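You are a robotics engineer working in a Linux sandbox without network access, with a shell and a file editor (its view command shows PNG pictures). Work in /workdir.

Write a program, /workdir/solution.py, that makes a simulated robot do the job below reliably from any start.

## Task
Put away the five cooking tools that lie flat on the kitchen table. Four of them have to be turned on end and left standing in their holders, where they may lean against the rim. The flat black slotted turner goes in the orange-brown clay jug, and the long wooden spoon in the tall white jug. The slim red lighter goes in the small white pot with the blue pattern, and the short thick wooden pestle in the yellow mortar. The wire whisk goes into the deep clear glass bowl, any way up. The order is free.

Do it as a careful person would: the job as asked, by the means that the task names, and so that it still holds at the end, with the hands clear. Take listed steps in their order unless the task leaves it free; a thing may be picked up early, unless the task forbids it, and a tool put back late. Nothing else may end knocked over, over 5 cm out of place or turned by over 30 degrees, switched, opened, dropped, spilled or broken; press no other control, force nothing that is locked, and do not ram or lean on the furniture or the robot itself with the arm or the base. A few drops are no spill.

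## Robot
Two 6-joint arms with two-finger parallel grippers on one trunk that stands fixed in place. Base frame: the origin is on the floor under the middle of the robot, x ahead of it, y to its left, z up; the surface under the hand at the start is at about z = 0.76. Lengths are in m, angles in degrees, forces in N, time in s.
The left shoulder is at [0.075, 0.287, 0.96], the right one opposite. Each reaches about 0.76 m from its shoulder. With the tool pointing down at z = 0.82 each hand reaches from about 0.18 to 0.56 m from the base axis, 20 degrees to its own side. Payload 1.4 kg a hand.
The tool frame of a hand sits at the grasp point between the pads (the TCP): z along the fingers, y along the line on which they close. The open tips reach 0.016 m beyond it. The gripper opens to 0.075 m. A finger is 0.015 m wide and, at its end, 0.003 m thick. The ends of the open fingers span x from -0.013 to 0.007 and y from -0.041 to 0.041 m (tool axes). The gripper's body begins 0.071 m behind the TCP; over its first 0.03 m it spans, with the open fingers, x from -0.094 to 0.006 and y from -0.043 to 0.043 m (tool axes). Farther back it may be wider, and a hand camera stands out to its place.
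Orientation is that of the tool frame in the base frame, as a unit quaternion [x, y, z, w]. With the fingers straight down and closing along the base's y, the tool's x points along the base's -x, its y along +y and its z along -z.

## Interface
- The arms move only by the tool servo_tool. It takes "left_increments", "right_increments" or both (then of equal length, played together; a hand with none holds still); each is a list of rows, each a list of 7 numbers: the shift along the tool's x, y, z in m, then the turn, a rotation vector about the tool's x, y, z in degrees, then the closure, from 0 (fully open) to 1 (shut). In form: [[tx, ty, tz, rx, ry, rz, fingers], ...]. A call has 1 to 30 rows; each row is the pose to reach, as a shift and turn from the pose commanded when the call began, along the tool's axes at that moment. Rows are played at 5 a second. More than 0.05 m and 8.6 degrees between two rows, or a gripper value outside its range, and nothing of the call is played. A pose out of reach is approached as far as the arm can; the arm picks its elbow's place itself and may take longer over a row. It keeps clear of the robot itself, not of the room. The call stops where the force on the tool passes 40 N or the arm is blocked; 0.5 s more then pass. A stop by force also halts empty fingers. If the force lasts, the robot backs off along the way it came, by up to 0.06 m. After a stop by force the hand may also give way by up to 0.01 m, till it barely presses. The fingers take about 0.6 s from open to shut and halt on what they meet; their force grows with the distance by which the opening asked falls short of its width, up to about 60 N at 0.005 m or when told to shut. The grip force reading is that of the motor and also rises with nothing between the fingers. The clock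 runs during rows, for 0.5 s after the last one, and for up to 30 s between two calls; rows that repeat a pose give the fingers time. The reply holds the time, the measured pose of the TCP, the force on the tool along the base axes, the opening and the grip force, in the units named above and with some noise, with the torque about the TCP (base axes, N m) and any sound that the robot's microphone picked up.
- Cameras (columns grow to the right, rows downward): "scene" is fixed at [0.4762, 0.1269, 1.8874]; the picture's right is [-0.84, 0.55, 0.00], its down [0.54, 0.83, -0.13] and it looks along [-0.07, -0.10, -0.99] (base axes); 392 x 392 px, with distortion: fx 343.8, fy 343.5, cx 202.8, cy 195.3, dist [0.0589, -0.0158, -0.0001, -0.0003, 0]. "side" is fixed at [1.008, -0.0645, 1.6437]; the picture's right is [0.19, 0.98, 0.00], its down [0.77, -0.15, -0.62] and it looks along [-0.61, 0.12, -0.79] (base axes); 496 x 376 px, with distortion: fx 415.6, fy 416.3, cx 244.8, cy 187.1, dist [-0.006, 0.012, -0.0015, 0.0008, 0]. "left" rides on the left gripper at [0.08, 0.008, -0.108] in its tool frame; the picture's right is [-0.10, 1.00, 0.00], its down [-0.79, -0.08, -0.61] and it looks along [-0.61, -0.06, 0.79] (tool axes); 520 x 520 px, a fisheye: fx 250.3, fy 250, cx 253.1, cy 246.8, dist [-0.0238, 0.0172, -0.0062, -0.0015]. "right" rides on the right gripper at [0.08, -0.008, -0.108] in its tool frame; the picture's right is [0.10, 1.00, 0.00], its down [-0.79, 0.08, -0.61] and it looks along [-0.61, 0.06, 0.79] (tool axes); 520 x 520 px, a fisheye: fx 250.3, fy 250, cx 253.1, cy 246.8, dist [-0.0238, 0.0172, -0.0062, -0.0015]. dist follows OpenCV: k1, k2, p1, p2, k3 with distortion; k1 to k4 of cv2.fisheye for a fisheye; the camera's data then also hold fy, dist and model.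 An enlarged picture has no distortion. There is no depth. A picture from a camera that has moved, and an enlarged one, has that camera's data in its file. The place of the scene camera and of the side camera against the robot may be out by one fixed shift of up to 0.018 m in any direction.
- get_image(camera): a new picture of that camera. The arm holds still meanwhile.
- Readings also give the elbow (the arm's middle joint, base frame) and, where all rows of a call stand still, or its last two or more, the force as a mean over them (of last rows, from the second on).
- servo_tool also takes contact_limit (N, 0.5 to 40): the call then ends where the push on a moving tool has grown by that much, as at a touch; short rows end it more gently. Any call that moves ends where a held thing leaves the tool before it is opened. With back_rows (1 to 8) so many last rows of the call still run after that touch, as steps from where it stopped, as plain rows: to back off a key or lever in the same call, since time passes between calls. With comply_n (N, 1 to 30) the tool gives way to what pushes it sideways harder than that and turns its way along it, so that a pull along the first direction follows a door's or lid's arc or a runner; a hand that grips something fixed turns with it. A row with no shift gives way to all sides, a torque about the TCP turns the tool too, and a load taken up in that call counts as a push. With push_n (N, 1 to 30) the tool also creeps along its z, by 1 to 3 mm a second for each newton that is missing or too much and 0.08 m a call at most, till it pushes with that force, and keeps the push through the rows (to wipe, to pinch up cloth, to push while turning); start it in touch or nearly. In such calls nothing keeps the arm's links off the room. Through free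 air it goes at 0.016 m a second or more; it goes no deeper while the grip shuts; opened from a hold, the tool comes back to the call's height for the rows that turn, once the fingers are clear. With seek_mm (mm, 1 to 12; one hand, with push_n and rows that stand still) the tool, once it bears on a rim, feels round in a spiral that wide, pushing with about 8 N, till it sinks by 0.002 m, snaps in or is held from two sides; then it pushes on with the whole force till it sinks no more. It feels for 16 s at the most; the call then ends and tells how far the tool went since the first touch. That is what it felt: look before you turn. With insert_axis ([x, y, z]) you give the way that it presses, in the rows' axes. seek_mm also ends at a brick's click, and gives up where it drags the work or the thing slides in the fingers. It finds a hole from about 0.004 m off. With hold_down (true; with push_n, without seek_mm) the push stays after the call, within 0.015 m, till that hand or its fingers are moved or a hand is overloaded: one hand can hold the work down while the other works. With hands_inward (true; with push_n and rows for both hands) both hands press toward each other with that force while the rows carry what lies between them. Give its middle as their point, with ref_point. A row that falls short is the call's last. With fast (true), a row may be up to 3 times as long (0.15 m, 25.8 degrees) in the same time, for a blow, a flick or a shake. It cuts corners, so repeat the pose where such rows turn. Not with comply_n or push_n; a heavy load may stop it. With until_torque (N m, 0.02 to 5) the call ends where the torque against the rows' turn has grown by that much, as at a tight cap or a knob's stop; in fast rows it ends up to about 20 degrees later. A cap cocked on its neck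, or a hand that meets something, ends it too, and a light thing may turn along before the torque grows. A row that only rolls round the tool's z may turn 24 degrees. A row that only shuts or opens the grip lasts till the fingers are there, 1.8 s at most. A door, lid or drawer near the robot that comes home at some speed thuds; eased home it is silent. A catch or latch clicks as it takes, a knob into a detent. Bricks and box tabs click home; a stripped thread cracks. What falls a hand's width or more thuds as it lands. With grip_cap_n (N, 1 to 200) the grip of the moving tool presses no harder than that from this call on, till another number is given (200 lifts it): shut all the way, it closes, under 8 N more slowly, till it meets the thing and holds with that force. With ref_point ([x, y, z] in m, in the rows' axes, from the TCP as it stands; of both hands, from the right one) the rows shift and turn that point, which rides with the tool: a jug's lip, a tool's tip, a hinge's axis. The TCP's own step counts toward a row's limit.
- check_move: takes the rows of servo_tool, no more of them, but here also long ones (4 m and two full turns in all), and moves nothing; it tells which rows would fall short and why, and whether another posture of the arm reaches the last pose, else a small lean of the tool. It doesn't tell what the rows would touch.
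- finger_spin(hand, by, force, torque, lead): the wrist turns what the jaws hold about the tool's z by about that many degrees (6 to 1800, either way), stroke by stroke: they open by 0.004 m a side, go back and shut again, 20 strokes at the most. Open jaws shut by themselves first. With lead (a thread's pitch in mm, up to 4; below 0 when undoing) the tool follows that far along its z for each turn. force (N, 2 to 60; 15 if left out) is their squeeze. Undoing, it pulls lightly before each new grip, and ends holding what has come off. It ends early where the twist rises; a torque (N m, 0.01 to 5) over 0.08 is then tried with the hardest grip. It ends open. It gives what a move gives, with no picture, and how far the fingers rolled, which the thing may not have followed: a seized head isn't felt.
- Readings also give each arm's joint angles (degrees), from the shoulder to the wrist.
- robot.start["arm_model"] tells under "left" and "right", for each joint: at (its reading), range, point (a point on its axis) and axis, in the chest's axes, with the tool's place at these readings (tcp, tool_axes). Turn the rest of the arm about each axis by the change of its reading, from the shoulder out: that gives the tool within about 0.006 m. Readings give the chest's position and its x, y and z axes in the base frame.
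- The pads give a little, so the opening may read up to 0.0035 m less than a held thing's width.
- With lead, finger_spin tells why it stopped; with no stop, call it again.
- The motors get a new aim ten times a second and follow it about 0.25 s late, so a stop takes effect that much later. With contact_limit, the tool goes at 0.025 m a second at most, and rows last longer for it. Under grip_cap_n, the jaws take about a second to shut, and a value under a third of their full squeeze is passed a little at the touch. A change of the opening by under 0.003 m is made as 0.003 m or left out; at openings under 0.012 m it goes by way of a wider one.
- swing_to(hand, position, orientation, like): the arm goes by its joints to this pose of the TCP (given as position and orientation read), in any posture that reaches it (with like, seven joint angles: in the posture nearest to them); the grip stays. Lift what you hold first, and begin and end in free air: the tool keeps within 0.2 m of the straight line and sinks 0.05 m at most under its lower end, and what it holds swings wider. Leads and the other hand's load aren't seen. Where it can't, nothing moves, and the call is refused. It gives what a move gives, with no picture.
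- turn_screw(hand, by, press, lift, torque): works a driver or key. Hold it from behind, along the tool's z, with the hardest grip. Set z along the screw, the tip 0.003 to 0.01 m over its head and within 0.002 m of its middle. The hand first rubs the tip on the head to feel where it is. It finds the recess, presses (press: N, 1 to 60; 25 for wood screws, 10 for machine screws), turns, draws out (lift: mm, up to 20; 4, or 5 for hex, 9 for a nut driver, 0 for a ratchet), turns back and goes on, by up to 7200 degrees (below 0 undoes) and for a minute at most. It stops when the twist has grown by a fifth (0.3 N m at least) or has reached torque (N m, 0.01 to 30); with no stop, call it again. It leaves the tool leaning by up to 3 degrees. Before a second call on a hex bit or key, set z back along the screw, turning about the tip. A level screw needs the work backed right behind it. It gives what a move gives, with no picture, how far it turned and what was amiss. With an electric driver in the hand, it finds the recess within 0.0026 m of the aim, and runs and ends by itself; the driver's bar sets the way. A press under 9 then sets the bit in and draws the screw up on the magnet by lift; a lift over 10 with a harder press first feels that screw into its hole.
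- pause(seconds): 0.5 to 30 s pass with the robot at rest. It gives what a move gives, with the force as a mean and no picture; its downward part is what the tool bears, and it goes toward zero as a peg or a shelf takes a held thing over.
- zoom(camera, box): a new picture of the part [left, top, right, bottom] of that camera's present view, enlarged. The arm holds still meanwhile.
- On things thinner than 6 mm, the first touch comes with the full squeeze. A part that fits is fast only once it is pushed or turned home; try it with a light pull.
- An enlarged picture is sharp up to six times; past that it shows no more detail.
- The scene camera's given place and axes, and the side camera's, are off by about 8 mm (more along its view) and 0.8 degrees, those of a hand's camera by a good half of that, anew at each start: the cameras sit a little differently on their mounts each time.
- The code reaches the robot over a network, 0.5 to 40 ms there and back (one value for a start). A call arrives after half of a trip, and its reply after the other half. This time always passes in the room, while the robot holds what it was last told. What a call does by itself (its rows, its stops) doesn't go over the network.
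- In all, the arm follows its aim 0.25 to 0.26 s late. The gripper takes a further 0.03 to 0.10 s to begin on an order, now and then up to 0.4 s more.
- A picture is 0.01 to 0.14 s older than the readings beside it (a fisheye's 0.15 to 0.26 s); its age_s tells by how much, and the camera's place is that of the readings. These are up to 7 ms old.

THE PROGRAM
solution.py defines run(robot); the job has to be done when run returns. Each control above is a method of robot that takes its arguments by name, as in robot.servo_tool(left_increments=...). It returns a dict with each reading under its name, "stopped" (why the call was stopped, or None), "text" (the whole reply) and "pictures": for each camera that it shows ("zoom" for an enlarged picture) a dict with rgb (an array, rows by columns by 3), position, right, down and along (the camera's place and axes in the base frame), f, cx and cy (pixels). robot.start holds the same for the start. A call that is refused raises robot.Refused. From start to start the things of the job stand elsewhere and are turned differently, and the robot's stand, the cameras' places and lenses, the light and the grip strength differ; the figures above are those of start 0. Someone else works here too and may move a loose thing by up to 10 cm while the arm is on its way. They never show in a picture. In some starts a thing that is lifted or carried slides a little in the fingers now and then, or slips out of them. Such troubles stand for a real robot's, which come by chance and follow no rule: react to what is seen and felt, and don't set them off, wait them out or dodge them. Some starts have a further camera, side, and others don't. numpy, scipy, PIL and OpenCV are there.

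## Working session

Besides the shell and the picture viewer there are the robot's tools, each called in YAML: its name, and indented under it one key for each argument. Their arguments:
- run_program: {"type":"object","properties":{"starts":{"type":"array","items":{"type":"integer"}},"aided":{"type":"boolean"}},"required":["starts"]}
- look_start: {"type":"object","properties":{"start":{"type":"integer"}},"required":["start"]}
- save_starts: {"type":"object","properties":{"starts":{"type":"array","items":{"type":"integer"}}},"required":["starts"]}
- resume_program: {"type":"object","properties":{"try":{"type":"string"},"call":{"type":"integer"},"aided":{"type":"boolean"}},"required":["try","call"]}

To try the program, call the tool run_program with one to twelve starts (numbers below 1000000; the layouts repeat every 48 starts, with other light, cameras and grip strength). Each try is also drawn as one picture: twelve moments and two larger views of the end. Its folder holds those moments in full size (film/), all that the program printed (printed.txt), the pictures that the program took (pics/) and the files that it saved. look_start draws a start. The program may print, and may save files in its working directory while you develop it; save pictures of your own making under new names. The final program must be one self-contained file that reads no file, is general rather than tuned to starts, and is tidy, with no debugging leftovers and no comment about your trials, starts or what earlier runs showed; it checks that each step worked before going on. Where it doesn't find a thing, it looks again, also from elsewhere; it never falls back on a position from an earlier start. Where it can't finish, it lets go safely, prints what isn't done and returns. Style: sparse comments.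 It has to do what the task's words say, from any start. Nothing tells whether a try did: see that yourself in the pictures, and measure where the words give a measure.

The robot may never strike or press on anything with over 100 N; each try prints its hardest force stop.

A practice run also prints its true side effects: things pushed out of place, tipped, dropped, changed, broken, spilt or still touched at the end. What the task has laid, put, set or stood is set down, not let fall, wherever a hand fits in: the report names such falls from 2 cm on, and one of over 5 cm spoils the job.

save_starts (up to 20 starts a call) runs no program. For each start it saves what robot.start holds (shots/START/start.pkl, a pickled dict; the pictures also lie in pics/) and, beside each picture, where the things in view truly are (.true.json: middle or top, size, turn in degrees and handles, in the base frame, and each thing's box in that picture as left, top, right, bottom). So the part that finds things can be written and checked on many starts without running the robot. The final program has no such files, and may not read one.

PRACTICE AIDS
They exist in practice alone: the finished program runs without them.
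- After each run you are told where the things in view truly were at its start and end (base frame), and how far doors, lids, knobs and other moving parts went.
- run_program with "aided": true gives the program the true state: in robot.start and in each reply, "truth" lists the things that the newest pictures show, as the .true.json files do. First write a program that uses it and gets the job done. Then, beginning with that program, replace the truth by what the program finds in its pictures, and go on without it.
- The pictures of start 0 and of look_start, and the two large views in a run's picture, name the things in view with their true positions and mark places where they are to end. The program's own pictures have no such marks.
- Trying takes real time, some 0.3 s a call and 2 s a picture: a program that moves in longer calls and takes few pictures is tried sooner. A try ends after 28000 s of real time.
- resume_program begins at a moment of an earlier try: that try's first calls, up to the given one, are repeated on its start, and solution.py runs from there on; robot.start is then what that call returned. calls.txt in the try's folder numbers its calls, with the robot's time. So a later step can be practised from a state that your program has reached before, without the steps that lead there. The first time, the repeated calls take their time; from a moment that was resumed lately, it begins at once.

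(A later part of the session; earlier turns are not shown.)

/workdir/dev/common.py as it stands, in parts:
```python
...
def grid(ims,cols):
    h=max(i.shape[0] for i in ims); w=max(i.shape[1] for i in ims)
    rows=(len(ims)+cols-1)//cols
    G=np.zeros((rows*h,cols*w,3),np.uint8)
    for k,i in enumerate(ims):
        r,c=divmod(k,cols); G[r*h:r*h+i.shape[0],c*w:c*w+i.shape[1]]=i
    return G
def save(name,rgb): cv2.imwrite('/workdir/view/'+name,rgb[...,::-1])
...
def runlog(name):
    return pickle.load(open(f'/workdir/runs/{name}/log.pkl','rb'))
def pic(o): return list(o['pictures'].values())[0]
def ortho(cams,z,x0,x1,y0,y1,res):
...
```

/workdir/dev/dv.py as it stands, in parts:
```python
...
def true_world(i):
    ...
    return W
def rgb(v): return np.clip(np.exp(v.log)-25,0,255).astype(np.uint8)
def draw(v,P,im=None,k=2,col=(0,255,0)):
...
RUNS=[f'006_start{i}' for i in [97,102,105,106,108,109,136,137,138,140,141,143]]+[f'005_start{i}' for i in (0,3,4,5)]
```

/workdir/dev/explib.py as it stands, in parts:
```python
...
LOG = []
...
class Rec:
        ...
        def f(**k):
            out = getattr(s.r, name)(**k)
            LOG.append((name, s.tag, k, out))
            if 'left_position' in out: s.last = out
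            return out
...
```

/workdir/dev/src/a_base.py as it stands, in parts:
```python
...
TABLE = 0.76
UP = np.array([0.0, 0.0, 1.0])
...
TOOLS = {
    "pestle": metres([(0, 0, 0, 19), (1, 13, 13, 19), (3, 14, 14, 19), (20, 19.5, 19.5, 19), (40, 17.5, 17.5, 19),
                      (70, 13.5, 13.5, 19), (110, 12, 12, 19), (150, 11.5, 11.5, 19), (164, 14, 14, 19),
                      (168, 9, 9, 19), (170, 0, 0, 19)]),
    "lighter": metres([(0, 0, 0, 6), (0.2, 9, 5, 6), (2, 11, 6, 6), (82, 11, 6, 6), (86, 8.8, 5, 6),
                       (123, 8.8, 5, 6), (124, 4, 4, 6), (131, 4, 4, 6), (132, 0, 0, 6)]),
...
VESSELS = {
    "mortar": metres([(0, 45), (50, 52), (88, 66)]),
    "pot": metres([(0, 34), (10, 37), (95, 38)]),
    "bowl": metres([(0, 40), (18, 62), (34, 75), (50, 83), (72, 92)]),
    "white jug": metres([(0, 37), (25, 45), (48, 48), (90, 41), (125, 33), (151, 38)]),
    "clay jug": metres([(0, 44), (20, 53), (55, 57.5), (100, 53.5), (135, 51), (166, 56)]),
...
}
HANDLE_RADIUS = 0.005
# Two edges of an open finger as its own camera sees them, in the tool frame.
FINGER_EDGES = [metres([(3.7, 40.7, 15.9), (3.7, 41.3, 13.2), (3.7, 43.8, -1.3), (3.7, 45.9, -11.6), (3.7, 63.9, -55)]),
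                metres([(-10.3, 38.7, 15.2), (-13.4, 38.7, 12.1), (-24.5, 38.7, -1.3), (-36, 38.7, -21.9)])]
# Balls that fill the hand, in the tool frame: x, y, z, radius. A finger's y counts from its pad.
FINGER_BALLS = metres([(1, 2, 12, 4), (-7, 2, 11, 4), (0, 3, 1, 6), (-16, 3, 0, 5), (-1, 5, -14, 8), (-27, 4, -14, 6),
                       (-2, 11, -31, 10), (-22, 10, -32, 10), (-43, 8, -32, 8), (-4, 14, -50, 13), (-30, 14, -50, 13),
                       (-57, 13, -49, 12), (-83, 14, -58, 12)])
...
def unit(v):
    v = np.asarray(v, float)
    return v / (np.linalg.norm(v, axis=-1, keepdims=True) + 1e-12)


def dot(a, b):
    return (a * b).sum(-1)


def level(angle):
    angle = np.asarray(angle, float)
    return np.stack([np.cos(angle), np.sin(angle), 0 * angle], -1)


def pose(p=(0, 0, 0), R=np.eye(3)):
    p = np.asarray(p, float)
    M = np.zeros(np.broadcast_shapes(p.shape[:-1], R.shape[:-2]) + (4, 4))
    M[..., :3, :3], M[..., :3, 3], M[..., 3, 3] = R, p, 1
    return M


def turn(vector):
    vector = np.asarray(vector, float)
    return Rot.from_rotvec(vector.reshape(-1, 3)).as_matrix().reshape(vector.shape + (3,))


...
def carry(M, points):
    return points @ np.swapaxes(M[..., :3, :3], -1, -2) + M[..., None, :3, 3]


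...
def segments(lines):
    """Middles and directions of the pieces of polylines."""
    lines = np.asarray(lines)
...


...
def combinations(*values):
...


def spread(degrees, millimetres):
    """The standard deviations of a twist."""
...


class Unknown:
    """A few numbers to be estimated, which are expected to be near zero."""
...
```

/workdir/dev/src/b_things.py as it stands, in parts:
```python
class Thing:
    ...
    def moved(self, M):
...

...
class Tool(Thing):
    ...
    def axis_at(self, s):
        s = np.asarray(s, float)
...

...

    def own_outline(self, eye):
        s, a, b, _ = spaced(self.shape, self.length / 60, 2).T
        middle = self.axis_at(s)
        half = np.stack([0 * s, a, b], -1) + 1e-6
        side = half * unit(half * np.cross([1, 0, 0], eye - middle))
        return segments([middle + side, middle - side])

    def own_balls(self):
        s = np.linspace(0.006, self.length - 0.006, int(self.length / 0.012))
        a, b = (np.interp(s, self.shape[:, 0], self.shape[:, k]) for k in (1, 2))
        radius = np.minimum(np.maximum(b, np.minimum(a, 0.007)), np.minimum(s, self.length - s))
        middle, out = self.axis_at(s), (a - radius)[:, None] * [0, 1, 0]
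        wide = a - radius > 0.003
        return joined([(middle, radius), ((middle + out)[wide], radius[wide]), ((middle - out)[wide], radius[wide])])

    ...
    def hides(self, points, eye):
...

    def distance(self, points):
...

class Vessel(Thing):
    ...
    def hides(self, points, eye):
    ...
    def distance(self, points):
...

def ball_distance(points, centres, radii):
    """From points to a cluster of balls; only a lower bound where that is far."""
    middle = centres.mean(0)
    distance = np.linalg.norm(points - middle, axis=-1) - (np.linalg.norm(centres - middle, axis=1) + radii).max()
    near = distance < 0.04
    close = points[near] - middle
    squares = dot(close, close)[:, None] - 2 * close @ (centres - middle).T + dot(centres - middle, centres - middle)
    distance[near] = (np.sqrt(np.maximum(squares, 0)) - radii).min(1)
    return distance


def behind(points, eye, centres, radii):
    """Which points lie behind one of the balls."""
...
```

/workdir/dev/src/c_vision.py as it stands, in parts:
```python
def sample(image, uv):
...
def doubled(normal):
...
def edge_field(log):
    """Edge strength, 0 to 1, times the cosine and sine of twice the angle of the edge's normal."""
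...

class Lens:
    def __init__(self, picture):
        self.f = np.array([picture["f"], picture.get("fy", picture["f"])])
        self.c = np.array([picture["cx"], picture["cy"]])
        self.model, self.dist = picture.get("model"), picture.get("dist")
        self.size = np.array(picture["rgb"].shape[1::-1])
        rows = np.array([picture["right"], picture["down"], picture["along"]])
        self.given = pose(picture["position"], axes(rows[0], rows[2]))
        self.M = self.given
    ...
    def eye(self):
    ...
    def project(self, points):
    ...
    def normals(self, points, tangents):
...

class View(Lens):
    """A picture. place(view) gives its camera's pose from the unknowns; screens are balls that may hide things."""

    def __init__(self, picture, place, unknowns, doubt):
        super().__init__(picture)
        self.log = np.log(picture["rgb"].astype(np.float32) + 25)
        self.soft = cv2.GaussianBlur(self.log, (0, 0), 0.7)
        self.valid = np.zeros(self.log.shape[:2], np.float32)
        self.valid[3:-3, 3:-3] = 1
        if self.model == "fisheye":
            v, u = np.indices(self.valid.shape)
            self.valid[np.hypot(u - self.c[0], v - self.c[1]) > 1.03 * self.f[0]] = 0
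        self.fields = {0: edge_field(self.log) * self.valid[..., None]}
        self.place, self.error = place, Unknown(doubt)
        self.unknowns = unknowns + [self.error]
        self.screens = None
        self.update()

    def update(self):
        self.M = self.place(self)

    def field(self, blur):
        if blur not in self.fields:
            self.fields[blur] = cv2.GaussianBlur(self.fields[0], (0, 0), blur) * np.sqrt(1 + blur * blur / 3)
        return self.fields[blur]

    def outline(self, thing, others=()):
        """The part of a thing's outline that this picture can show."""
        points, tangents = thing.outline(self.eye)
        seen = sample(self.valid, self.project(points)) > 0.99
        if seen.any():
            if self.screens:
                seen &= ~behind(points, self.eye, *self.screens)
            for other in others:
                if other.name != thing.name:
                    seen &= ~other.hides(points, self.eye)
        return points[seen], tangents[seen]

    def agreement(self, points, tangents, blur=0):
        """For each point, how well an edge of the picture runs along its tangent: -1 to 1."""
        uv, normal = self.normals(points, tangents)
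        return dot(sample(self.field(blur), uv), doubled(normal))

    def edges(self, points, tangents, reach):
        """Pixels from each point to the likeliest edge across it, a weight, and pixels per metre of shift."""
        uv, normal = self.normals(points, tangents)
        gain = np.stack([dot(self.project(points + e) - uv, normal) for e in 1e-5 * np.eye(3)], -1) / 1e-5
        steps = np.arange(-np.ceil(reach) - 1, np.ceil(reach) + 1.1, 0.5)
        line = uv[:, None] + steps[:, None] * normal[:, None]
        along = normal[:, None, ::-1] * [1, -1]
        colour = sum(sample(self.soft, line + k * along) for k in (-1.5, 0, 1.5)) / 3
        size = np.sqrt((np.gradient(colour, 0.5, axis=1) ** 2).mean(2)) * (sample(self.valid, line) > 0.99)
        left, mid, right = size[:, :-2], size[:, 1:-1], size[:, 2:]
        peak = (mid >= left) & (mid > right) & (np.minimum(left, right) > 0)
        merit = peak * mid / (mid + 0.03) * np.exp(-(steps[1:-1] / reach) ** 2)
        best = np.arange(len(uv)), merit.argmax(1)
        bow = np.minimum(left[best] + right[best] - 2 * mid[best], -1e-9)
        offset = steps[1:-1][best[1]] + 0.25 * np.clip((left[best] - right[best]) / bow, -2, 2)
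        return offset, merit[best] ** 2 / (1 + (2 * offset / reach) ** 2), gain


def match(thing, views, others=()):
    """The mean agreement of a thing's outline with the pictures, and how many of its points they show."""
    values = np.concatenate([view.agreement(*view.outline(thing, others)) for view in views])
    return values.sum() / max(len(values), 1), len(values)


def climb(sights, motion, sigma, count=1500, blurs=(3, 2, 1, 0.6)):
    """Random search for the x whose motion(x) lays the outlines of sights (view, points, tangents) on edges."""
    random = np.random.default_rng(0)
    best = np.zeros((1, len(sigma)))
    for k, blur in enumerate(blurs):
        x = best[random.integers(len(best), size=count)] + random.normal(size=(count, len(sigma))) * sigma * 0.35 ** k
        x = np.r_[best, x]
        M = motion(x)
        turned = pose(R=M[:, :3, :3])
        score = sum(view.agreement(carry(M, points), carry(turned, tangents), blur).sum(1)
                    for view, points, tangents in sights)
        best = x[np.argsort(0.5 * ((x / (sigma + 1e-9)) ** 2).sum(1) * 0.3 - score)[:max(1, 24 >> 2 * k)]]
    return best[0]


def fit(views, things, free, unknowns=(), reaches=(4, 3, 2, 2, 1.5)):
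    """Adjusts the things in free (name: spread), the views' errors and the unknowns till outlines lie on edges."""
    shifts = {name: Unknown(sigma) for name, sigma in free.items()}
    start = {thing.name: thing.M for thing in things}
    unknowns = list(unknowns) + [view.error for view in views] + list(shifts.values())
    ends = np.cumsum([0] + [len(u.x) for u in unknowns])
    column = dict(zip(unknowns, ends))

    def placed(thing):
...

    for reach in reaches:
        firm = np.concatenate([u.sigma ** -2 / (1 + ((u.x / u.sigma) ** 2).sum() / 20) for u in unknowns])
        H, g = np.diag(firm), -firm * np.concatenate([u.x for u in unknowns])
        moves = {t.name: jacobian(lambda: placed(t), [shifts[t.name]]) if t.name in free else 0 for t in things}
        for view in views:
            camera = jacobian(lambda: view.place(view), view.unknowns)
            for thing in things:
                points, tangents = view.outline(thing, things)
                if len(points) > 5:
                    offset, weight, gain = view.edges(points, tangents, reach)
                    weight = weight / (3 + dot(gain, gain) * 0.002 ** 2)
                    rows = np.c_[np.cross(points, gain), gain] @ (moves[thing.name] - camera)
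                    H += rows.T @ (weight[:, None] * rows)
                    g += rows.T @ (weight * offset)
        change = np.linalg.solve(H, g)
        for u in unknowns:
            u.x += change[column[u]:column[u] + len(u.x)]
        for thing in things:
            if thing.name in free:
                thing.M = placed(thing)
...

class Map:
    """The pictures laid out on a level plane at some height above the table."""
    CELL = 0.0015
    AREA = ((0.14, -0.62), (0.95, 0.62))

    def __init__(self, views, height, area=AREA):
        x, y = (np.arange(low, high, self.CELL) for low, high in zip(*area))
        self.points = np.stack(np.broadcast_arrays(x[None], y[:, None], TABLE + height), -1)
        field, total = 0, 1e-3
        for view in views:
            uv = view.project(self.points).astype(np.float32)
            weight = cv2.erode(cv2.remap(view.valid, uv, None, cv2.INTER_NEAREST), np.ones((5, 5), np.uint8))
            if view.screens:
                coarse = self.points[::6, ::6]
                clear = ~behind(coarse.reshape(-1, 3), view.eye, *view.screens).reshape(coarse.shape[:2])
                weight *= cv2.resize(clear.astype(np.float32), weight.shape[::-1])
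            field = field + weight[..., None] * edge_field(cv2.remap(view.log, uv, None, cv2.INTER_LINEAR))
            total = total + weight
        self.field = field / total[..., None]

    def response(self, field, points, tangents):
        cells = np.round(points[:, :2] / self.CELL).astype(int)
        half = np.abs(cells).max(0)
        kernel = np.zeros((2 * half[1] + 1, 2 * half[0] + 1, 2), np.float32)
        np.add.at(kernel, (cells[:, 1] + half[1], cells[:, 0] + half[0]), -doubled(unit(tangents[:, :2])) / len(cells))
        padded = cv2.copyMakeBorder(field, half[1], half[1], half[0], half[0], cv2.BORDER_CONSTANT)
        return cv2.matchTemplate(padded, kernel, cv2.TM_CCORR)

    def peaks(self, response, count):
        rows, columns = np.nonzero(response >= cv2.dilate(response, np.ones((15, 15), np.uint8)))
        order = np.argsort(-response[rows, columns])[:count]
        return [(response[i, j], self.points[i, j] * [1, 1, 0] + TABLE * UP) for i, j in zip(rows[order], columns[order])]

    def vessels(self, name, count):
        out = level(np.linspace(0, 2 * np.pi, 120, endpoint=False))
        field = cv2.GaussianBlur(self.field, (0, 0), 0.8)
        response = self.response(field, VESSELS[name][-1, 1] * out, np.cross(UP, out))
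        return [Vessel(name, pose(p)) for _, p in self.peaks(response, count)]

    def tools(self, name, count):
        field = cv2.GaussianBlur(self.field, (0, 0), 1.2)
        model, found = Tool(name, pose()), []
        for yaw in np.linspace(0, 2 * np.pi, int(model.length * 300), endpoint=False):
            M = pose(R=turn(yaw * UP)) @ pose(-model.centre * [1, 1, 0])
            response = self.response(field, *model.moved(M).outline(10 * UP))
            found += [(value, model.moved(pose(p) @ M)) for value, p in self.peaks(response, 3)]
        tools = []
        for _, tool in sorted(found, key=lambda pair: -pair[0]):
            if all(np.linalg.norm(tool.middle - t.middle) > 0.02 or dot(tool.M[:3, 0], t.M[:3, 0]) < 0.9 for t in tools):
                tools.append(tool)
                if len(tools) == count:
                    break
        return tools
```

```bash
cd /workdir/dev; python3 - <<'E'
import re
a=open('src/a_base.py').read()
a=a.replace('''HANDLE_RADIUS = 0.005
''','''HANDLE_RADIUS = 0.005
# Colour against the table's, as logarithms of red over green and green over blue; then how far each may stray.
WHITE, WOOD = (-0.19, -0.37, 0.09, 0.2), (0, -0.03, 0.07, 0.2)
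TINTS = {"pestle": WOOD, "spoon": WOOD, "turner": WHITE, "whisk": (-0.11, -0.25, 0.15, 0.3),
         "lighter": (0.7, -0.45, 0.45, 0.25), "mortar": (-0.02, 1.1, 0.12, 0.5), "pot": WHITE, "white jug": WHITE,
         "clay jug": (0.33, 0.15, 0.2, 0.5), "bowl": (-0.09, -0.17, 0.12, 0.22), "cup": (-0.2, -0.4, 0.3, 0.5)}
''')
open('src/a_base.py','w').write(a)
b=open('src/b_things.py').read()
b=b.replace("return segments([middle + side, middle - side])","return segments([middle + side, (middle - side)[::-1]])")
b=b.replace('''    def own_balls(self):''','''    def skin(self):
        return carry(self.M, self.axis_at(np.linspace(0.03, 0.97, 30) * self.length))

    def own_balls(self):''')
b=b.replace('''    def own_outline(self, eye):
        out = level(''','''    def skin(self):
        return carry(self.M, self.centre + (self.rim - 0.008) * level(np.linspace(0, 2 * np.pi, 30)))

    def own_outline(self, eye):
        out = level(''')
open('src/b_things.py','w').write(b)
c=open('src/c_vision.py').read()
c=c.replace('''class Lens:''','''def likeness(chroma, name):
    tint = np.float32(TINTS[name])
    return np.exp(-0.5 * (((chroma - tint[:2]) / tint[2:]) ** 4).sum(-1))


class Lens:''')
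c=c.replace('''        self.valid = np.zeros(self.log''','''        chroma = -np.diff(self.soft, axis=2)
        wood = (np.abs(chroma - (0.22, 0.55)) < (0.15, 0.3)).all(2)
        self.chroma = chroma - np.float32(np.median(chroma[wood], 0) if wood.mean() > 0.05 else (0.25, 0.5))
        self.valid = np.zeros(self.log''')
i=c.index('    def outline(self, thing, others=()):'); j=c.index('    def agreement')
c=c[:i]+'''    def shows(self, points, others=()):
        seen = sample(self.valid, self.project(points)) > 0.99
        if seen.any():
            if self.screens:
                seen &= ~behind(points, self.eye, *self.screens)
            for other in others:
                seen &= ~other.hides(points, self.eye)
        return seen

    def outline(self, thing, things=()):
        """The part of a thing's outline that this picture can show."""
        points, tangents = thing.outline(self.eye)
        seen = self.shows(points, apart(thing, things))
        return points[seen], tangents[seen]

    def colours(self, points, others=()):
        return sample(self.chroma, self.project(points))[self.shows(points, others)]

'''+c[j:]
i=c.index('def match('); j=c.index('def climb')
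c=c[:i]+'''def match(thing, views, things=()):
    """How well the worse half of a thing's outline agrees with the pictures, and how many points they show."""
    sights = [(view, *view.outline(thing, things)) for view in views]
    values = np.concatenate([view.agreement(points, tangents) for view, points, tangents in sights])
    half = np.concatenate([tangents @ thing.M[:3, 0] > 0 for _, _, tangents in sights])
    return min(values[part].sum() / (part.sum() + 6) for part in (half, ~half)), len(values)


def resemblance(thing, views, things=()):
    """How much a thing's place in the pictures looks like it, by outline and colour."""
    others = apart(thing, things)
    colours = np.concatenate([view.colours(thing.skin(), others) for view in views])
    score = match(thing, views, things)[0] * min(1, 0.3 + likeness(colours, thing.name).sum() / (len(colours) + 1))
    if thing.name in ("pot", "white jug"):
        wall = np.concatenate([view.colours(thing.flank(view.eye), others) for view in views])
        patterned = (wall[:, 1] < -0.7).sum() > 0.05 * len(wall) + 2
        score *= 1 if patterned == (thing.name == "pot") else 0.6
    return score


'''+c[j:]
i=c.index('class Map:')
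c=c[:i]+'''class Map:
    """The edges of one thing's colour, laid out on a level plane at the height of its outline."""
    CELL, BINS, MARGIN = 0.0016, 12, 115
    AREA = ((0.14, -0.62), (0.92, 0.62))

    def __init__(self, views, name, things=()):
        self.name = name
        height = VESSELS[name][-1, 0] if name in VESSELS else TOOLS[name][:, 3].mean()
        x, y = (np.arange(low, high, self.CELL) for low, high in zip(*self.AREA))
        self.points = np.stack(np.broadcast_arrays(x[None], y[:, None], TABLE + height), -1)
        coarse, size = self.points[2::5, 2::5].reshape(-1, 3), self.points.shape[1::-1]
        field, total = 0, 1e-3
        for view in views:
            way = view.eye - coarse
            detail = np.clip(view.f[0] * self.CELL * way[:, 2] / dot(way, way), 0, 0.7) ** 2
            weight = np.float32(detail * view.shows(coarse, things)).reshape(self.points[2::5, 2::5].shape[:2])
            weight = cv2.resize(weight, size)
            uv = view.project(self.points).astype(np.float32)
            weight *= cv2.erode(cv2.remap(view.valid, uv, None, cv2.INTER_NEAREST), np.ones((5, 5), np.uint8))
            near = cv2.dilate(cv2.remap(likeness(view.chroma, name), uv, None, cv2.INTER_LINEAR), np.ones((5, 5), np.uint8))
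            edges = edge_field(cv2.remap(view.log, uv, None, cv2.INTER_LINEAR))
            field, total = field + (weight * (0.2 + 0.8 * near))[..., None] * edges, total + weight
        field = cv2.GaussianBlur(field / total[..., None], (0, 0), 1.1)
        self.layers = [np.pad(field @ np.float32(-doubled(level(angle))), self.MARGIN)
                       for angle in np.arange(self.BINS) * np.pi / self.BINS]

    def response(self, points, tangents):
        cells = np.round(points[:, :2] / self.CELL).astype(int) + self.MARGIN
        bins = np.round(np.arctan2(tangents[:, 1], tangents[:, 0]) * self.BINS / np.pi).astype(int) % self.BINS
        rows, columns = self.points.shape[:2]
        total = np.zeros((rows, columns), np.float32)
        for (j, i), k in zip(cells, bins):
            total += self.layers[k][i:i + rows, j:j + columns]
        return total / len(cells)

    def peaks(self, model, points, tangents, count):
        half = tangents @ model.M[:3, 0] > 0
        response = np.minimum(*(self.response(points[part], tangents[part]) for part in (half, ~half)))
        rows, columns = np.nonzero((response >= cv2.dilate(response, np.ones((15, 15), np.uint8))) & (response > 0.03))
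        return [(response[rows[k], columns[k]], model.moved(pose(np.r_[self.points[rows[k], columns[k], :2], TABLE]) @ model.M))
                for k in np.argsort(-response[rows, columns])[:count]]

    def candidates(self, count):
        if self.name in VESSELS:
            model, out = Vessel(self.name, pose()), level(np.linspace(0, 2 * np.pi, 96, endpoint=False))
            return [vessel for _, vessel in self.peaks(model, model.rim * out, np.cross(UP, out), count)]
        tool, found, tools = Tool(self.name, pose()), [], []
        for yaw in np.linspace(0, 2 * np.pi, int(tool.length * 330), endpoint=False):
            model = tool.moved(pose(R=turn(yaw * UP)) @ pose(-tool.centre * [1, 1, 0]))
            found += self.peaks(model, *(part[::2] for part in model.outline(10 * UP)), 3)
        for _, tool in sorted(found, key=lambda pair: -pair[0]):
            if all(np.linalg.norm(tool.middle - t.middle) > 0.015 or dot(tool.M[:3, 0], t.M[:3, 0]) < 0.9 for t in tools):
                tools.append(tool)
                if len(tools) == count:
                    break
        return tools
'''
open('src/c_vision.py','w').write(c)
b=open('src/b_things.py').read()
b=b.replace('''    def own_outline(self, eye):
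        out = level(''','''    def flank(self, eye):
        """Points of the outer wall that face the eye."""
        way = eye - self.middle
        angle, z = combinations(np.linspace(-0.9, 0.9, 9), np.linspace(0.02, 0.07, 6))
        points = np.interp(z, *self.wall.T)[:, None] * level(angle + np.arctan2(way[1], way[0])) + z[:, None] * UP
        return self.M[:3, 3] + points[:len(points) if unit(way)[2] < 0.93 else 1]

    def own_outline(self, eye):
        out = level(''')
b=b.replace('''def ball_distance(''','''def apart(thing, things):
    return [other for other in things if other.name != thing.name]


def ball_distance(''')
open('src/b_things.py','w').write(b)
E
cat > t8.py <<'E'
from dv import *
import sys
for r in RUNS[int(sys.argv[1])::2]:
    i=int(r.split('start')[1]); st,LOG=runlog(r); W=true_world(i); t0=time.time()
    V=[View(pic(o),lambda v:v.given,[],spread(0,0)) for n,t,k,o in LOG if n=='zoom' and t=='tile']
    o=f'{i:3d}'; found=[]
    for n in list(VESSELS)[:5]+list(TOOLS):
        C=Map(V,n,[f for f in found if f.name in VESSELS] if n in TOOLS else []).candidates(4)
        res=[]
        for c in C:
            fit(V,[c],{n:c.slack},reaches=(4,3,2))
            ok=n in W and np.linalg.norm(c.middle-W[n].middle)<0.045 and (n in VESSELS or dot(c.M[:3,0],W[n].M[:3,0])>0.98)
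            res.append((resemblance(c,V,found),ok))
            if ok and not any(f.name==n for f in found): found.append(c)
        o+=f' {n[:3]} {max([s for s,k in res if k]+[0]):.2f}/{max([s for s,k in res if not k]+[0]):.2f}'
    print(o,round(time.time()-t0),flush=True)
E
export OMP_NUM_THREADS=1 OPENBLAS_NUM_THREADS=1; (python3 t8.py 0 > /tmp/o0 2>&1 & python3 t8.py 1 > /tmp/o1 2>&1; wait); cat /tmp/o0 /tmp/o1
```

```text
 97 mor 0.48/0.11 pot 0.32/0.51 bow 0.24/0.44 whi 0.22/0.48 cla 0.38/0.09 pes 0.40/0.24 lig 0.67/0.43 whi 0.38/0.28 spo 0.00/0.16 tur 0.72/0.22 13
105 mor 0.56/0.06 pot 0.36/0.27 bow 0.18/0.24 whi 0.36/0.45 cla 0.39/0.06 pes 0.42/0.29 lig 0.59/0.55 whi 0.41/0.32 spo 0.35/0.21 tur 0.68/0.22 12
108 mor 0.58/0.09 pot 0.34/0.32 bow 0.36/0.21 whi 0.42/0.55 cla 0.30/0.07 pes 0.48/0.38 lig 0.57/0.53 whi 0.44/0.34 spo 0.00/0.28 tur 0.50/0.17 12
136 mor 0.60/0.07 pot 0.34/0.33 bow 0.25/0.23 whi 0.32/0.45 cla 0.33/0.08 pes 0.43/0.34 lig 0.56/0.55 whi 0.42/0.37 spo 0.00/0.38 tur 0.54/0.26 12
138 mor 0.53/0.07 pot 0.37/0.34 bow 0.25/0.22 whi 0.00/0.39 cla 0.31/0.08 pes 0.37/0.37 lig 0.57/0.53 whi 0.38/0.30 spo 0.00/0.39 tur 0.60/0.18 11
141 mor 0.50/0.09 pot 0.35/0.29 bow 0.07/0.21 whi 0.34/0.43 cla 0.31/0.06 pes 0.41/0.32 lig 0.49/0.54 whi 0.44/0.39 spo 0.00/0.37 tur 0.61/0.19 12
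  0 mor 0.53/0.09 pot 0.35/0.27 bow 0.17/0.20 whi 0.31/0.46 cla 0.33/0.17 pes 0.44/0.16 lig 0.65/0.51 whi 0.36/0.30 spo 0.26/0.25 tur 0.74/0.18 11
  4 mor 0.58/0.08 pot 0.36/0.29 bow 0.34/0.24 whi 0.34/0.44 cla 0.36/0.12 pes 0.40/0.30 lig 0.60/0.56 whi 0.47/0.36 spo 0.00/0.30 tur 0.57/0.05 12
102 mor 0.50/0.11 pot 0.30/0.27 bow 0.45/0.18 whi 0.31/0.28 cla 0.51/0.11 pes 0.41/0.17 lig 0.55/0.52 whi 0.32/0.30 spo 0.00/0.41 tur 0.46/0.32 13
106 mor 0.46/0.09 pot 0.37/0.27 bow 0.32/0.14 whi 0.32/0.49 cla 0.54/0.11 pes 0.48/0.32 lig 0.64/0.43 whi 0.41/0.28 spo 0.32/0.21 tur 0.66/0.28 12
109 mor 0.40/0.12 pot 0.35/0.33 bow 0.32/0.21 whi 0.31/0.48 cla 0.41/0.10 pes 0.38/0.37 lig 0.51/0.45 whi 0.41/0.28 spo 0.00/0.34 tur 0.40/0.30 11
137 mor 0.58/0.16 pot 0.29/0.36 bow 0.17/0.22 whi 0.42/0.43 cla 0.37/0.17 pes 0.00/0.23 lig 0.53/0.48 whi 0.38/0.34 spo 0.46/0.30 tur 0.48/0.21 12
140 mor 0.54/0.09 pot 0.35/0.31 bow 0.09/0.19 whi 0.22/0.38 cla 0.33/0.11 pes 0.42/0.41 lig 0.57/0.55 whi 0.44/0.34 spo 0.00/0.45 tur 0.49/0.24 11
143 mor 0.51/0.13 pot 0.35/0.25 bow 0.36/0.23 whi 0.33/0.40 cla 0.49/0.12 pes 0.41/0.40 lig 0.55/0.53 whi 0.32/0.30 spo 0.00/0.32 tur 0.52/0.18 12
  3 mor 0.62/0.09 pot 0.35/0.25 bow 0.14/0.18 whi 0.36/0.36 cla 0.41/0.15 pes 0.44/0.20 lig 0.58/0.53 whi 0.48/0.28 spo 0.00/0.33 tur 0.56/0.11 11
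  5 mor 0.53/0.14 pot 0.32/0.24 bow 0.47/0.12 whi 0.22/0.42 cla 0.54/0.24 pes 0.41/0.31 lig 0.57/0.31 whi 0.40/0.27 spo 0.28/0.17 tur 0.60/0.21 12
```

```bash
cd /workdir/dev; cat > t9.py <<'E'
from dv import *
ims=[]
for r in ['006_start140','006_start108','006_start137']:
    i=int(r.split('start')[1]); st,LOG=runlog(r); W=true_world(i)
    V=[View(pic(o),lambda v:v.given,[],spread(0,0)) for n,t,k,o in LOG if n=='zoom' and t=='tile']
    im=ortho([pic(o) for n,t,k,o in LOG if n=='zoom' and t=='tile'],0.77,0.18,0.72,-0.5,0.1,0.00075)
    for n in ('spoon','pestle'):
      C=Map(V,n).candidates(4)
      for c,col in zip(C,[(255,0,0),(0,255,0),(0,0,255),(255,255,255)]):
        fit(V,[c],{n:c.slack},reaches=(4,3,2))
        print(i,n,c.middle,c.M[:3,0],resemblance(c,V),W[n].middle,W[n].M[:3,0])
        for p in c.outline(V[0].eye)[0]: cv2.circle(im,(int((p[1]+.5)/.00075),int((p[0]-.18)/.00075)),1,col,-1)
    ims.append(im)
save('a.png',grid(ims,2))
E
python3 t9.py
```

```text
140 spoon [0.29 0.26 0.77] [-0.09  1.   -0.  ] 0.3365623077718192 [ 0.35 -0.13  0.77] [-0.02 -1.   -0.  ]
140 spoon [0.28 0.22 0.77] [-0.09 -1.    0.  ] 0.1891277018429523 [ 0.35 -0.13  0.77] [-0.02 -1.   -0.  ]
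140 spoon [0.43 0.3  0.77] [ 0.16 -0.99 -0.  ] 0.16821511852924492 [ 0.35 -0.13  0.77] [-0.02 -1.   -0.  ]
140 spoon [0.29 0.18 0.77] [ 0.02 -1.   -0.  ] 0.45143580636283204 [ 0.35 -0.13  0.77] [-0.02 -1.   -0.  ]
140 pestle [ 0.36 -0.28  0.78] [-0.99 -0.11 -0.  ] 0.41533460123809496 [ 0.37 -0.25  0.78] [-0.99 -0.1  -0.  ]
140 pestle [ 0.36 -0.28  0.78] [0.99 0.12 0.  ] 0.3397610273014144 [ 0.37 -0.25  0.78] [-0.99 -0.1  -0.  ]
140 pestle [0.26 0.2  0.78] [-0.01 -1.    0.  ] 0.34079127821561944 [ 0.37 -0.25  0.78] [-0.99 -0.1  -0.  ]
140 pestle [0.27 0.23 0.78] [-0.02 -1.   -0.  ] 0.40696136679992856 [ 0.37 -0.25  0.78] [-0.99 -0.1  -0.  ]
108 spoon [0.54 0.11 0.77] [ 0.1 -1.   0. ] 0.3175211323091172 [ 0.45 -0.18  0.77] [-0.02 -1.   -0.  ]
108 spoon [0.53 0.13 0.77] [-0.03  1.   -0.  ] 0.30075448459307325 [ 0.45 -0.18  0.77] [-0.02 -1.   -0.  ]
108 spoon [0.54 0.1  0.77] [-0.1  1.  -0. ] 0.2768412203909241 [ 0.45 -0.18  0.77] [-0.02 -1.   -0.  ]
108 spoon [0.43 0.2  0.77] [-0.09 -1.    0.  ] 0.2797532064899659 [ 0.45 -0.18  0.77] [-0.02 -1.   -0.  ]
108 pestle [ 0.47 -0.3   0.78] [-0.99 -0.12  0.  ] 0.4778735196915515 [ 0.47 -0.3   0.78] [-0.99 -0.1  -0.  ]
108 pestle [ 0.47 -0.3   0.78] [ 1.    0.09 -0.  ] 0.37783060773500743 [ 0.47 -0.3   0.78] [-0.99 -0.1  -0.  ]
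108 pestle [0.54 0.08 0.78] [ 0.01  1.   -0.  ] 0.15391212041008376 [ 0.47 -0.3   0.78] [-0.99 -0.1  -0.  ]
108 pestle [0.43 0.31 0.78] [ 0.02 -1.    0.01] 0.19623698047511406 [ 0.47 -0.3   0.78] [-0.99 -0.1  -0.  ]
137 spoon [0.33 0.18 0.77] [ 0.1   0.99 -0.  ] 0.3043684781922406 [ 0.36 -0.23  0.77] [ 0.99 -0.12 -0.  ]
137 spoon [0.44 0.25 0.77] [0.04 1.   0.  ] 0.3916960522248736 [ 0.36 -0.23  0.77] [ 0.99 -0.12 -0.  ]
137 spoon [ 0.38 -0.23  0.77] [ 0.99 -0.12  0.01] 0.4632559081184803 [ 0.36 -0.23  0.77] [ 0.99 -0.12 -0.  ]
137 spoon [0.32 0.16 0.77] [-0.17 -0.98 -0.01] 0.16901614294272627 [ 0.36 -0.23  0.77] [ 0.99 -0.12 -0.  ]
137 pestle [0.31 0.1  0.78] [0.08 1.   0.  ] 0.11513535515885838 [ 0.55 -0.32  0.78] [0.48 0.87 0.  ]
137 pestle [0.31 0.08 0.78] [0.21 0.98 0.  ] 0.22636802326362035 [ 0.55 -0.32  0.78] [0.48 0.87 0.  ]
137 pestle [0.32 0.1  0.78] [-0.23 -0.97 -0.  ] 0.23360602275004805 [ 0.55 -0.32  0.78] [0.48 0.87 0.  ]
137 pestle [0.31 0.05 0.78] [ 0.14  0.99 -0.  ] 0.21436031115182222 [ 0.55 -0.32  0.78] [0.48 0.87 0.  ]
```

View /workdir/view/a.png

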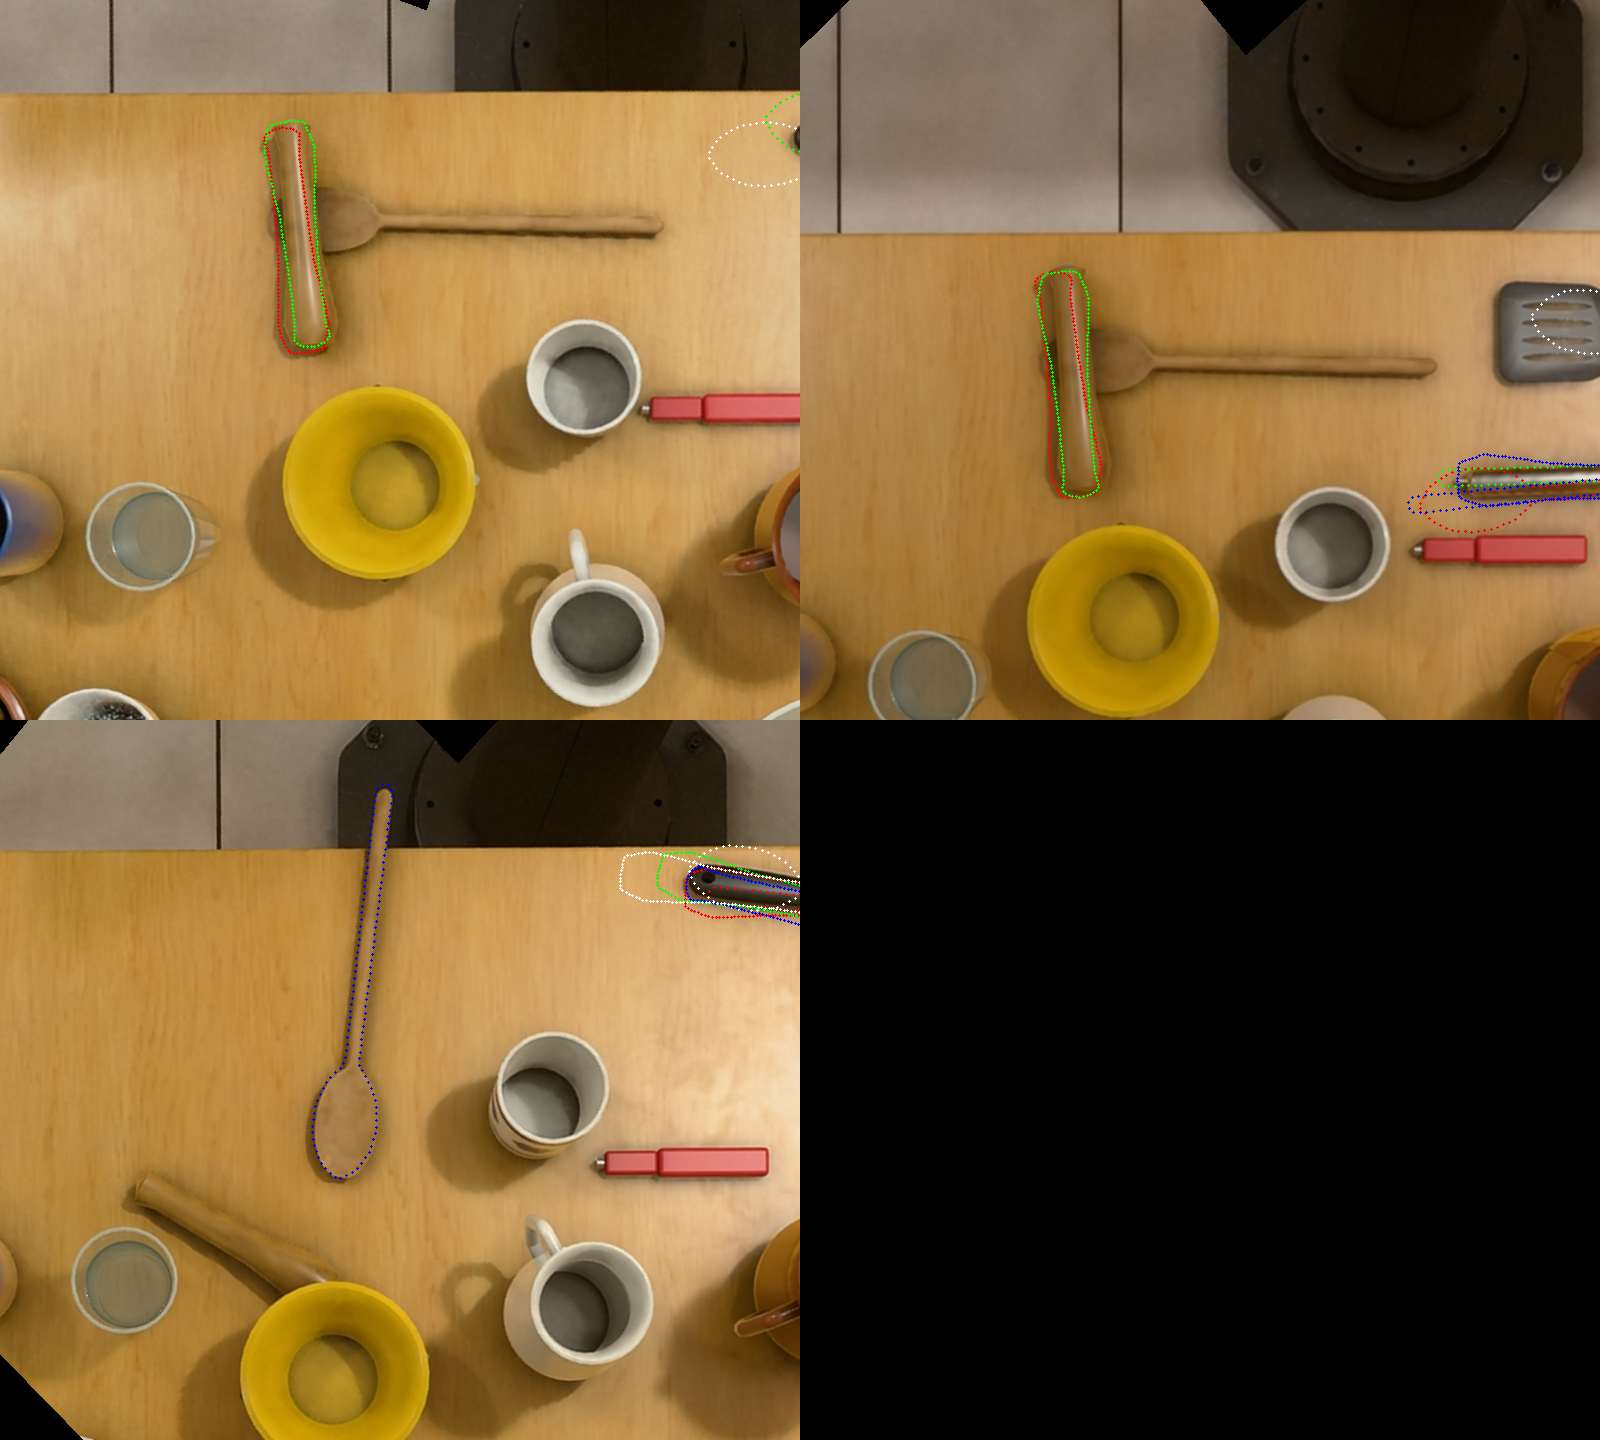

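```bash
cd /workdir/dev; python3 - <<'E'
c=open('src/c_vision.py').read()
i=c.index('class View(Lens):'); j=c.index('def fit(')
c=c[:i]+'''class View(Lens):
    """A picture. place(view) gives its camera's pose from the unknowns; screens are balls that may hide things."""

    def __init__(self, picture, place, unknowns, doubt, screens=None):
        super().__init__(picture)
        rgb = picture["rgb"].astype(np.float32)
        # Wood is told from the table in a mix of channels in which highlights cancel.
        matt = 1.4 * np.log(np.maximum(rgb[..., :1] - 0.5 * rgb[..., 2:], 0) + 25)
        self.log = {False: np.log(rgb + 25), True: np.repeat(matt, 3, 2)}
        self.soft = {wooden: cv2.GaussianBlur(log, (0, 0), 0.7) for wooden, log in self.log.items()}
        chroma = -np.diff(self.soft[False], axis=2)
        table = (np.abs(chroma - (0.22, 0.55)) < (0.15, 0.3)).all(2)
        self.chroma = chroma - np.float32(np.median(chroma[table], 0) if table.mean() > 0.05 else (0.25, 0.5))
        self.valid = np.zeros(rgb.shape[:2], np.float32)
        self.valid[3:-3, 3:-3] = 1
        if self.model == "fisheye":
            v, u = np.indices(self.valid.shape)
            self.valid[np.hypot(u - self.c[0], v - self.c[1]) > 1.03 * self.f[0]] = 0
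        self.place, self.error, self.screens, self.fields = place, Unknown(doubt), screens, {}
        self.unknowns = unknowns + [self.error]
        self.update()

    def update(self):
        self.M = self.place(self)

    def field(self, wooden, blur):
        if (wooden, blur) not in self.fields:
            self.fields[wooden, blur] = (cv2.GaussianBlur(self.field(wooden, 0), (0, 0), blur) * np.sqrt(1 + blur * blur / 3)
                                         if blur else edge_field(self.log[wooden]) * self.valid[..., None])
        return self.fields[wooden, blur]

    def shows(self, points, others=()):
        seen = sample(self.valid, self.project(points)) > 0.99
        if seen.any():
            if self.screens:
                seen &= ~behind(points, self.eye, *self.screens)
            for other in others:
                seen &= ~other.hides(points, self.eye)
        return seen

    def colours(self, points, others=()):
        return sample(self.chroma, self.project(points))[self.shows(points, others)]


class Sight:
    """The part of a thing's outline that a picture can show."""

    def __init__(self, view, thing, things=()):
        points, tangents = thing.outline(view.eye)
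        seen = view.shows(points, apart(thing, things))
        self.view, self.points, self.tangents, self.wooden = view, points[seen], tangents[seen], thing.name in WOODEN

    def agreement(self, M=np.eye(4), blur=0):
        """For each point, moved by M, how well an edge of the picture runs along its tangent: -1 to 1."""
        uv, normal = self.view.normals(carry(M, self.points), self.tangents @ np.swapaxes(M[..., :3, :3], -1, -2))
        return dot(sample(self.view.field(self.wooden, blur), uv), doubled(normal))

    def edges(self, reach):
        """Pixels from each point to the likeliest edge across it, a weight, and pixels per metre of shift."""
        view = self.view
        uv, normal = view.normals(self.points, self.tangents)
        gain = np.stack([dot(view.project(self.points + e) - uv, normal) for e in 1e-5 * np.eye(3)], -1) / 1e-5
        steps = np.arange(-np.ceil(reach) - 1, np.ceil(reach) + 1.1, 0.5)
        line = uv[:, None] + steps[:, None] * normal[:, None]
        along = normal[:, None, ::-1] * [1, -1]
        colour = sum(sample(view.soft[self.wooden], line + k * along) for k in (-1.5, 0, 1.5)) / 3
        size = np.sqrt((np.gradient(colour, 0.5, axis=1) ** 2).mean(2)) * (sample(view.valid, line) > 0.99)
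        left, mid, right = size[:, :-2], size[:, 1:-1], size[:, 2:]
        peak = (mid >= left) & (mid > right) & (np.minimum(left, right) > 0)
        merit = peak * mid / (mid + 0.03) * np.exp(-(steps[1:-1] / reach) ** 2)
        best = np.arange(len(uv)), merit.argmax(1)
        bow = np.minimum(left[best] + right[best] - 2 * mid[best], -1e-9)
        offset = steps[1:-1][best[1]] + 0.25 * np.clip((left[best] - right[best]) / bow, -2, 2)
        return offset, merit[best] ** 2 / (1 + (2 * offset / reach) ** 2), gain


def match(thing, views, things=()):
    """How well the worse half of a thing's outline agrees with the pictures, and how many points they show."""
    sights = [Sight(view, thing, things) for view in views]
    values = np.concatenate([sight.agreement() for sight in sights])
    half = np.concatenate([sight.tangents @ thing.M[:3, 0] > 0 for sight in sights])
    return min(values[part].sum() / (part.sum() + 12) for part in (half, ~half)), len(values)


def resemblance(thing, views, things=()):
    """How much a thing's place in the pictures looks like it, by outline and colour."""
    others = apart(thing, things)
    colours = np.concatenate([view.colours(thing.skin(), others) for view in views])
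    score = match(thing, views, things)[0] * min(1, 0.3 + likeness(colours, thing.name).sum() / (len(colours) + 1))
    if thing.name in ("pot", "white jug"):
        wall = np.concatenate([view.colours(thing.flank(view.eye), others) for view in views])
        patterned = (wall[:, 1] < -0.7).sum() > 0.05 * len(wall) + 2
        score *= 1 if patterned == (thing.name == "pot") else 0.6
    return score


def climb(sights, motion, sigma, count=1000, blurs=(3, 2, 1, 0.6)):
    """Random search for the x whose motion(x) lays the sights on edges."""
    random = np.random.default_rng(0)
    best = np.zeros((1, len(sigma)))
    for k, blur in enumerate(blurs):
        x = best[random.integers(len(best), size=count)] + random.normal(size=(count, len(sigma))) * sigma * 0.35 ** k
        x = np.r_[best, x]
        M = motion(x)
        score = sum(sight.agreement(M, blur).sum(1) for sight in sights if len(sight.points))
        best = x[np.argsort(0.15 * ((x / (sigma + 1e-9)) ** 2).sum(1) - score)[:max(1, 24 >> 2 * k)]]
    return best[0]


'''+c[j:]
c=c.replace('''                points, tangents = view.outline(thing, things)
                if len(points) > 5:
                    offset, weight, gain = view.edges(points, tangents, reach)
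''','''                sight = Sight(view, thing, things)
                if len(sight.points) > 5:
                    offset, weight, gain = sight.edges(reach)
''').replace("np.cross(points, gain), gain]","np.cross(sight.points, gain), gain]")
c=c.replace("cv2.remap(view.log, uv","cv2.remap(view.log[name in WOODEN], uv")
c=c.replace('''        field, total = 0, 1e-3
        for view in views:''','''        free = np.ones(len(coarse))
        for thing in things:
            free *= thing.distance(coarse) > (0 if thing.name == "pestle" else 0.006)
        field, total = 0, 1e-3
        for view in views:''').replace("np.float32(detail * view.shows(coarse, things))","np.float32(free * detail * view.shows(coarse, things))")
open('src/c_vision.py','w').write(c)
a=open('src/a_base.py').read()
a=a.replace('''# Two edges of an open''','''WOODEN = ("pestle", "spoon")
# Two edges of an open''')
open('src/a_base.py','w').write(a)
d=open('dv.py').read().replace('np.exp(v.log)','np.exp(v.log[False])'); open('dv.py','w').write(d)
E
cat > t8.py <<'E'
from dv import *
import sys
for r in RUNS[int(sys.argv[1])::2]:
    i=int(r.split('start')[1]); st,LOG=runlog(r); W=true_world(i); t0=time.time()
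    V=[View(pic(o),lambda v:v.given,[],spread(0,0)) for n,t,k,o in LOG if n=='zoom' and t=='tile']
    o=f'{i:3d}'; found=[]
    for n in ['mortar','clay jug','turner','lighter','whisk','bowl','pestle','spoon']:
        C=Map(V,n,found).candidates(4)
        res=[]
        for c in C:
            fit(V,[c]+found,{n:c.slack},reaches=(4,3,2)) if 0 else fit(V,[c],{n:c.slack},reaches=(4,3,2))
            ok=n in W and np.linalg.norm(c.middle-W[n].middle)<0.045 and (n in VESSELS or dot(c.M[:3,0],W[n].M[:3,0])>0.98)
            res.append((resemblance(c,V,found),ok))
        found.append(C[np.argmax([s for s,k in res])])
        o+=f' {n[:3]} {max([s for s,k in res if k]+[0]):.2f}/{max([s for s,k in res if not k]+[0]):.2f}'
    print(o,round(time.time()-t0),flush=True)
E
export OMP_NUM_THREADS=1 OPENBLAS_NUM_THREADS=1; (python3 t8.py 0 > /tmp/o0 2>&1 & python3 t8.py 1 > /tmp/o1 2>&1; wait); cat /tmp/o0 /tmp/o1
```

```text
 97 mor 0.45/0.09 cla 0.34/0.08 tur 0.69/0.21 lig 0.64/0.41 whi 0.37/0.24 bow 0.21/0.37 pes 0.37/0.27 spo 0.34/0.29 12
105 mor 0.48/0.05 cla 0.37/0.05 tur 0.66/0.20 lig 0.57/0.53 whi 0.40/0.31 bow 0.16/0.20 pes 0.00/0.28 spo 0.00/0.19 11
108 mor 0.54/0.08 cla 0.28/0.06 tur 0.48/0.16 lig 0.55/0.50 whi 0.42/0.32 bow 0.33/0.18 pes 0.00/0.30 spo 0.18/0.20 10
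136 mor 0.54/0.07 cla 0.31/0.08 tur 0.52/0.23 lig 0.54/0.53 whi 0.40/0.35 bow 0.22/0.20 pes 0.34/0.25 spo 0.25/0.43 10
138 mor 0.48/0.06 cla 0.29/0.07 tur 0.58/0.21 lig 0.54/0.51 whi 0.37/0.30 bow 0.22/0.19 pes 0.35/0.20 spo 0.30/0.23 10
141 mor 0.43/0.08 cla 0.28/0.05 tur 0.58/0.24 lig 0.47/0.52 whi 0.42/0.37 bow 0.06/0.17 pes 0.34/0.26 spo 0.25/0.24 11
  0 mor 0.48/0.08 cla 0.32/0.15 tur 0.70/0.17 lig 0.62/0.49 whi 0.35/0.31 bow 0.16/0.19 pes 0.26/0.24 spo 0.31/0.17 10
  4 mor 0.54/0.07 cla 0.34/0.11 tur 0.55/0.17 lig 0.58/0.54 whi 0.45/0.34 bow 0.31/0.21 pes 0.30/0.34 spo 0.29/0.27 10
102 mor 0.46/0.10 cla 0.49/0.10 tur 0.44/0.31 lig 0.53/0.51 whi 0.31/0.28 bow 0.41/0.17 pes 0.34/0.26 spo 0.19/0.34 12
106 mor 0.43/0.09 cla 0.50/0.10 tur 0.63/0.26 lig 0.61/0.41 whi 0.39/0.26 bow 0.29/0.12 pes 0.39/0.32 spo 0.37/0.23 11
109 mor 0.37/0.10 cla 0.38/0.09 tur 0.39/0.27 lig 0.49/0.43 whi 0.39/0.26 bow 0.29/0.18 pes 0.38/0.36 spo 0.00/0.40 10
137 mor 0.54/0.14 cla 0.36/0.16 tur 0.46/0.20 lig 0.51/0.47 whi 0.37/0.27 bow 0.15/0.20 pes 0.00/0.27 spo 0.00/0.28 10
140 mor 0.50/0.08 cla 0.32/0.10 tur 0.46/0.28 lig 0.55/0.53 whi 0.42/0.32 bow 0.08/0.17 pes 0.34/0.29 spo 0.32/0.25 10
143 mor 0.46/0.11 cla 0.45/0.11 tur 0.49/0.17 lig 0.52/0.51 whi 0.30/0.24 bow 0.31/0.19 pes 0.17/0.32 spo 0.00/0.27 11
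  3 mor 0.53/0.09 cla 0.38/0.14 tur 0.53/0.19 lig 0.56/0.51 whi 0.46/0.25 bow 0.12/0.16 pes 0.00/0.26 spo 0.00/0.25 10
  5 mor 0.50/0.13 cla 0.51/0.21 tur 0.57/0.20 lig 0.54/0.30 whi 0.39/0.25 bow 0.43/0.11 pes 0.36/0.32 spo 0.29/0.29 10
```

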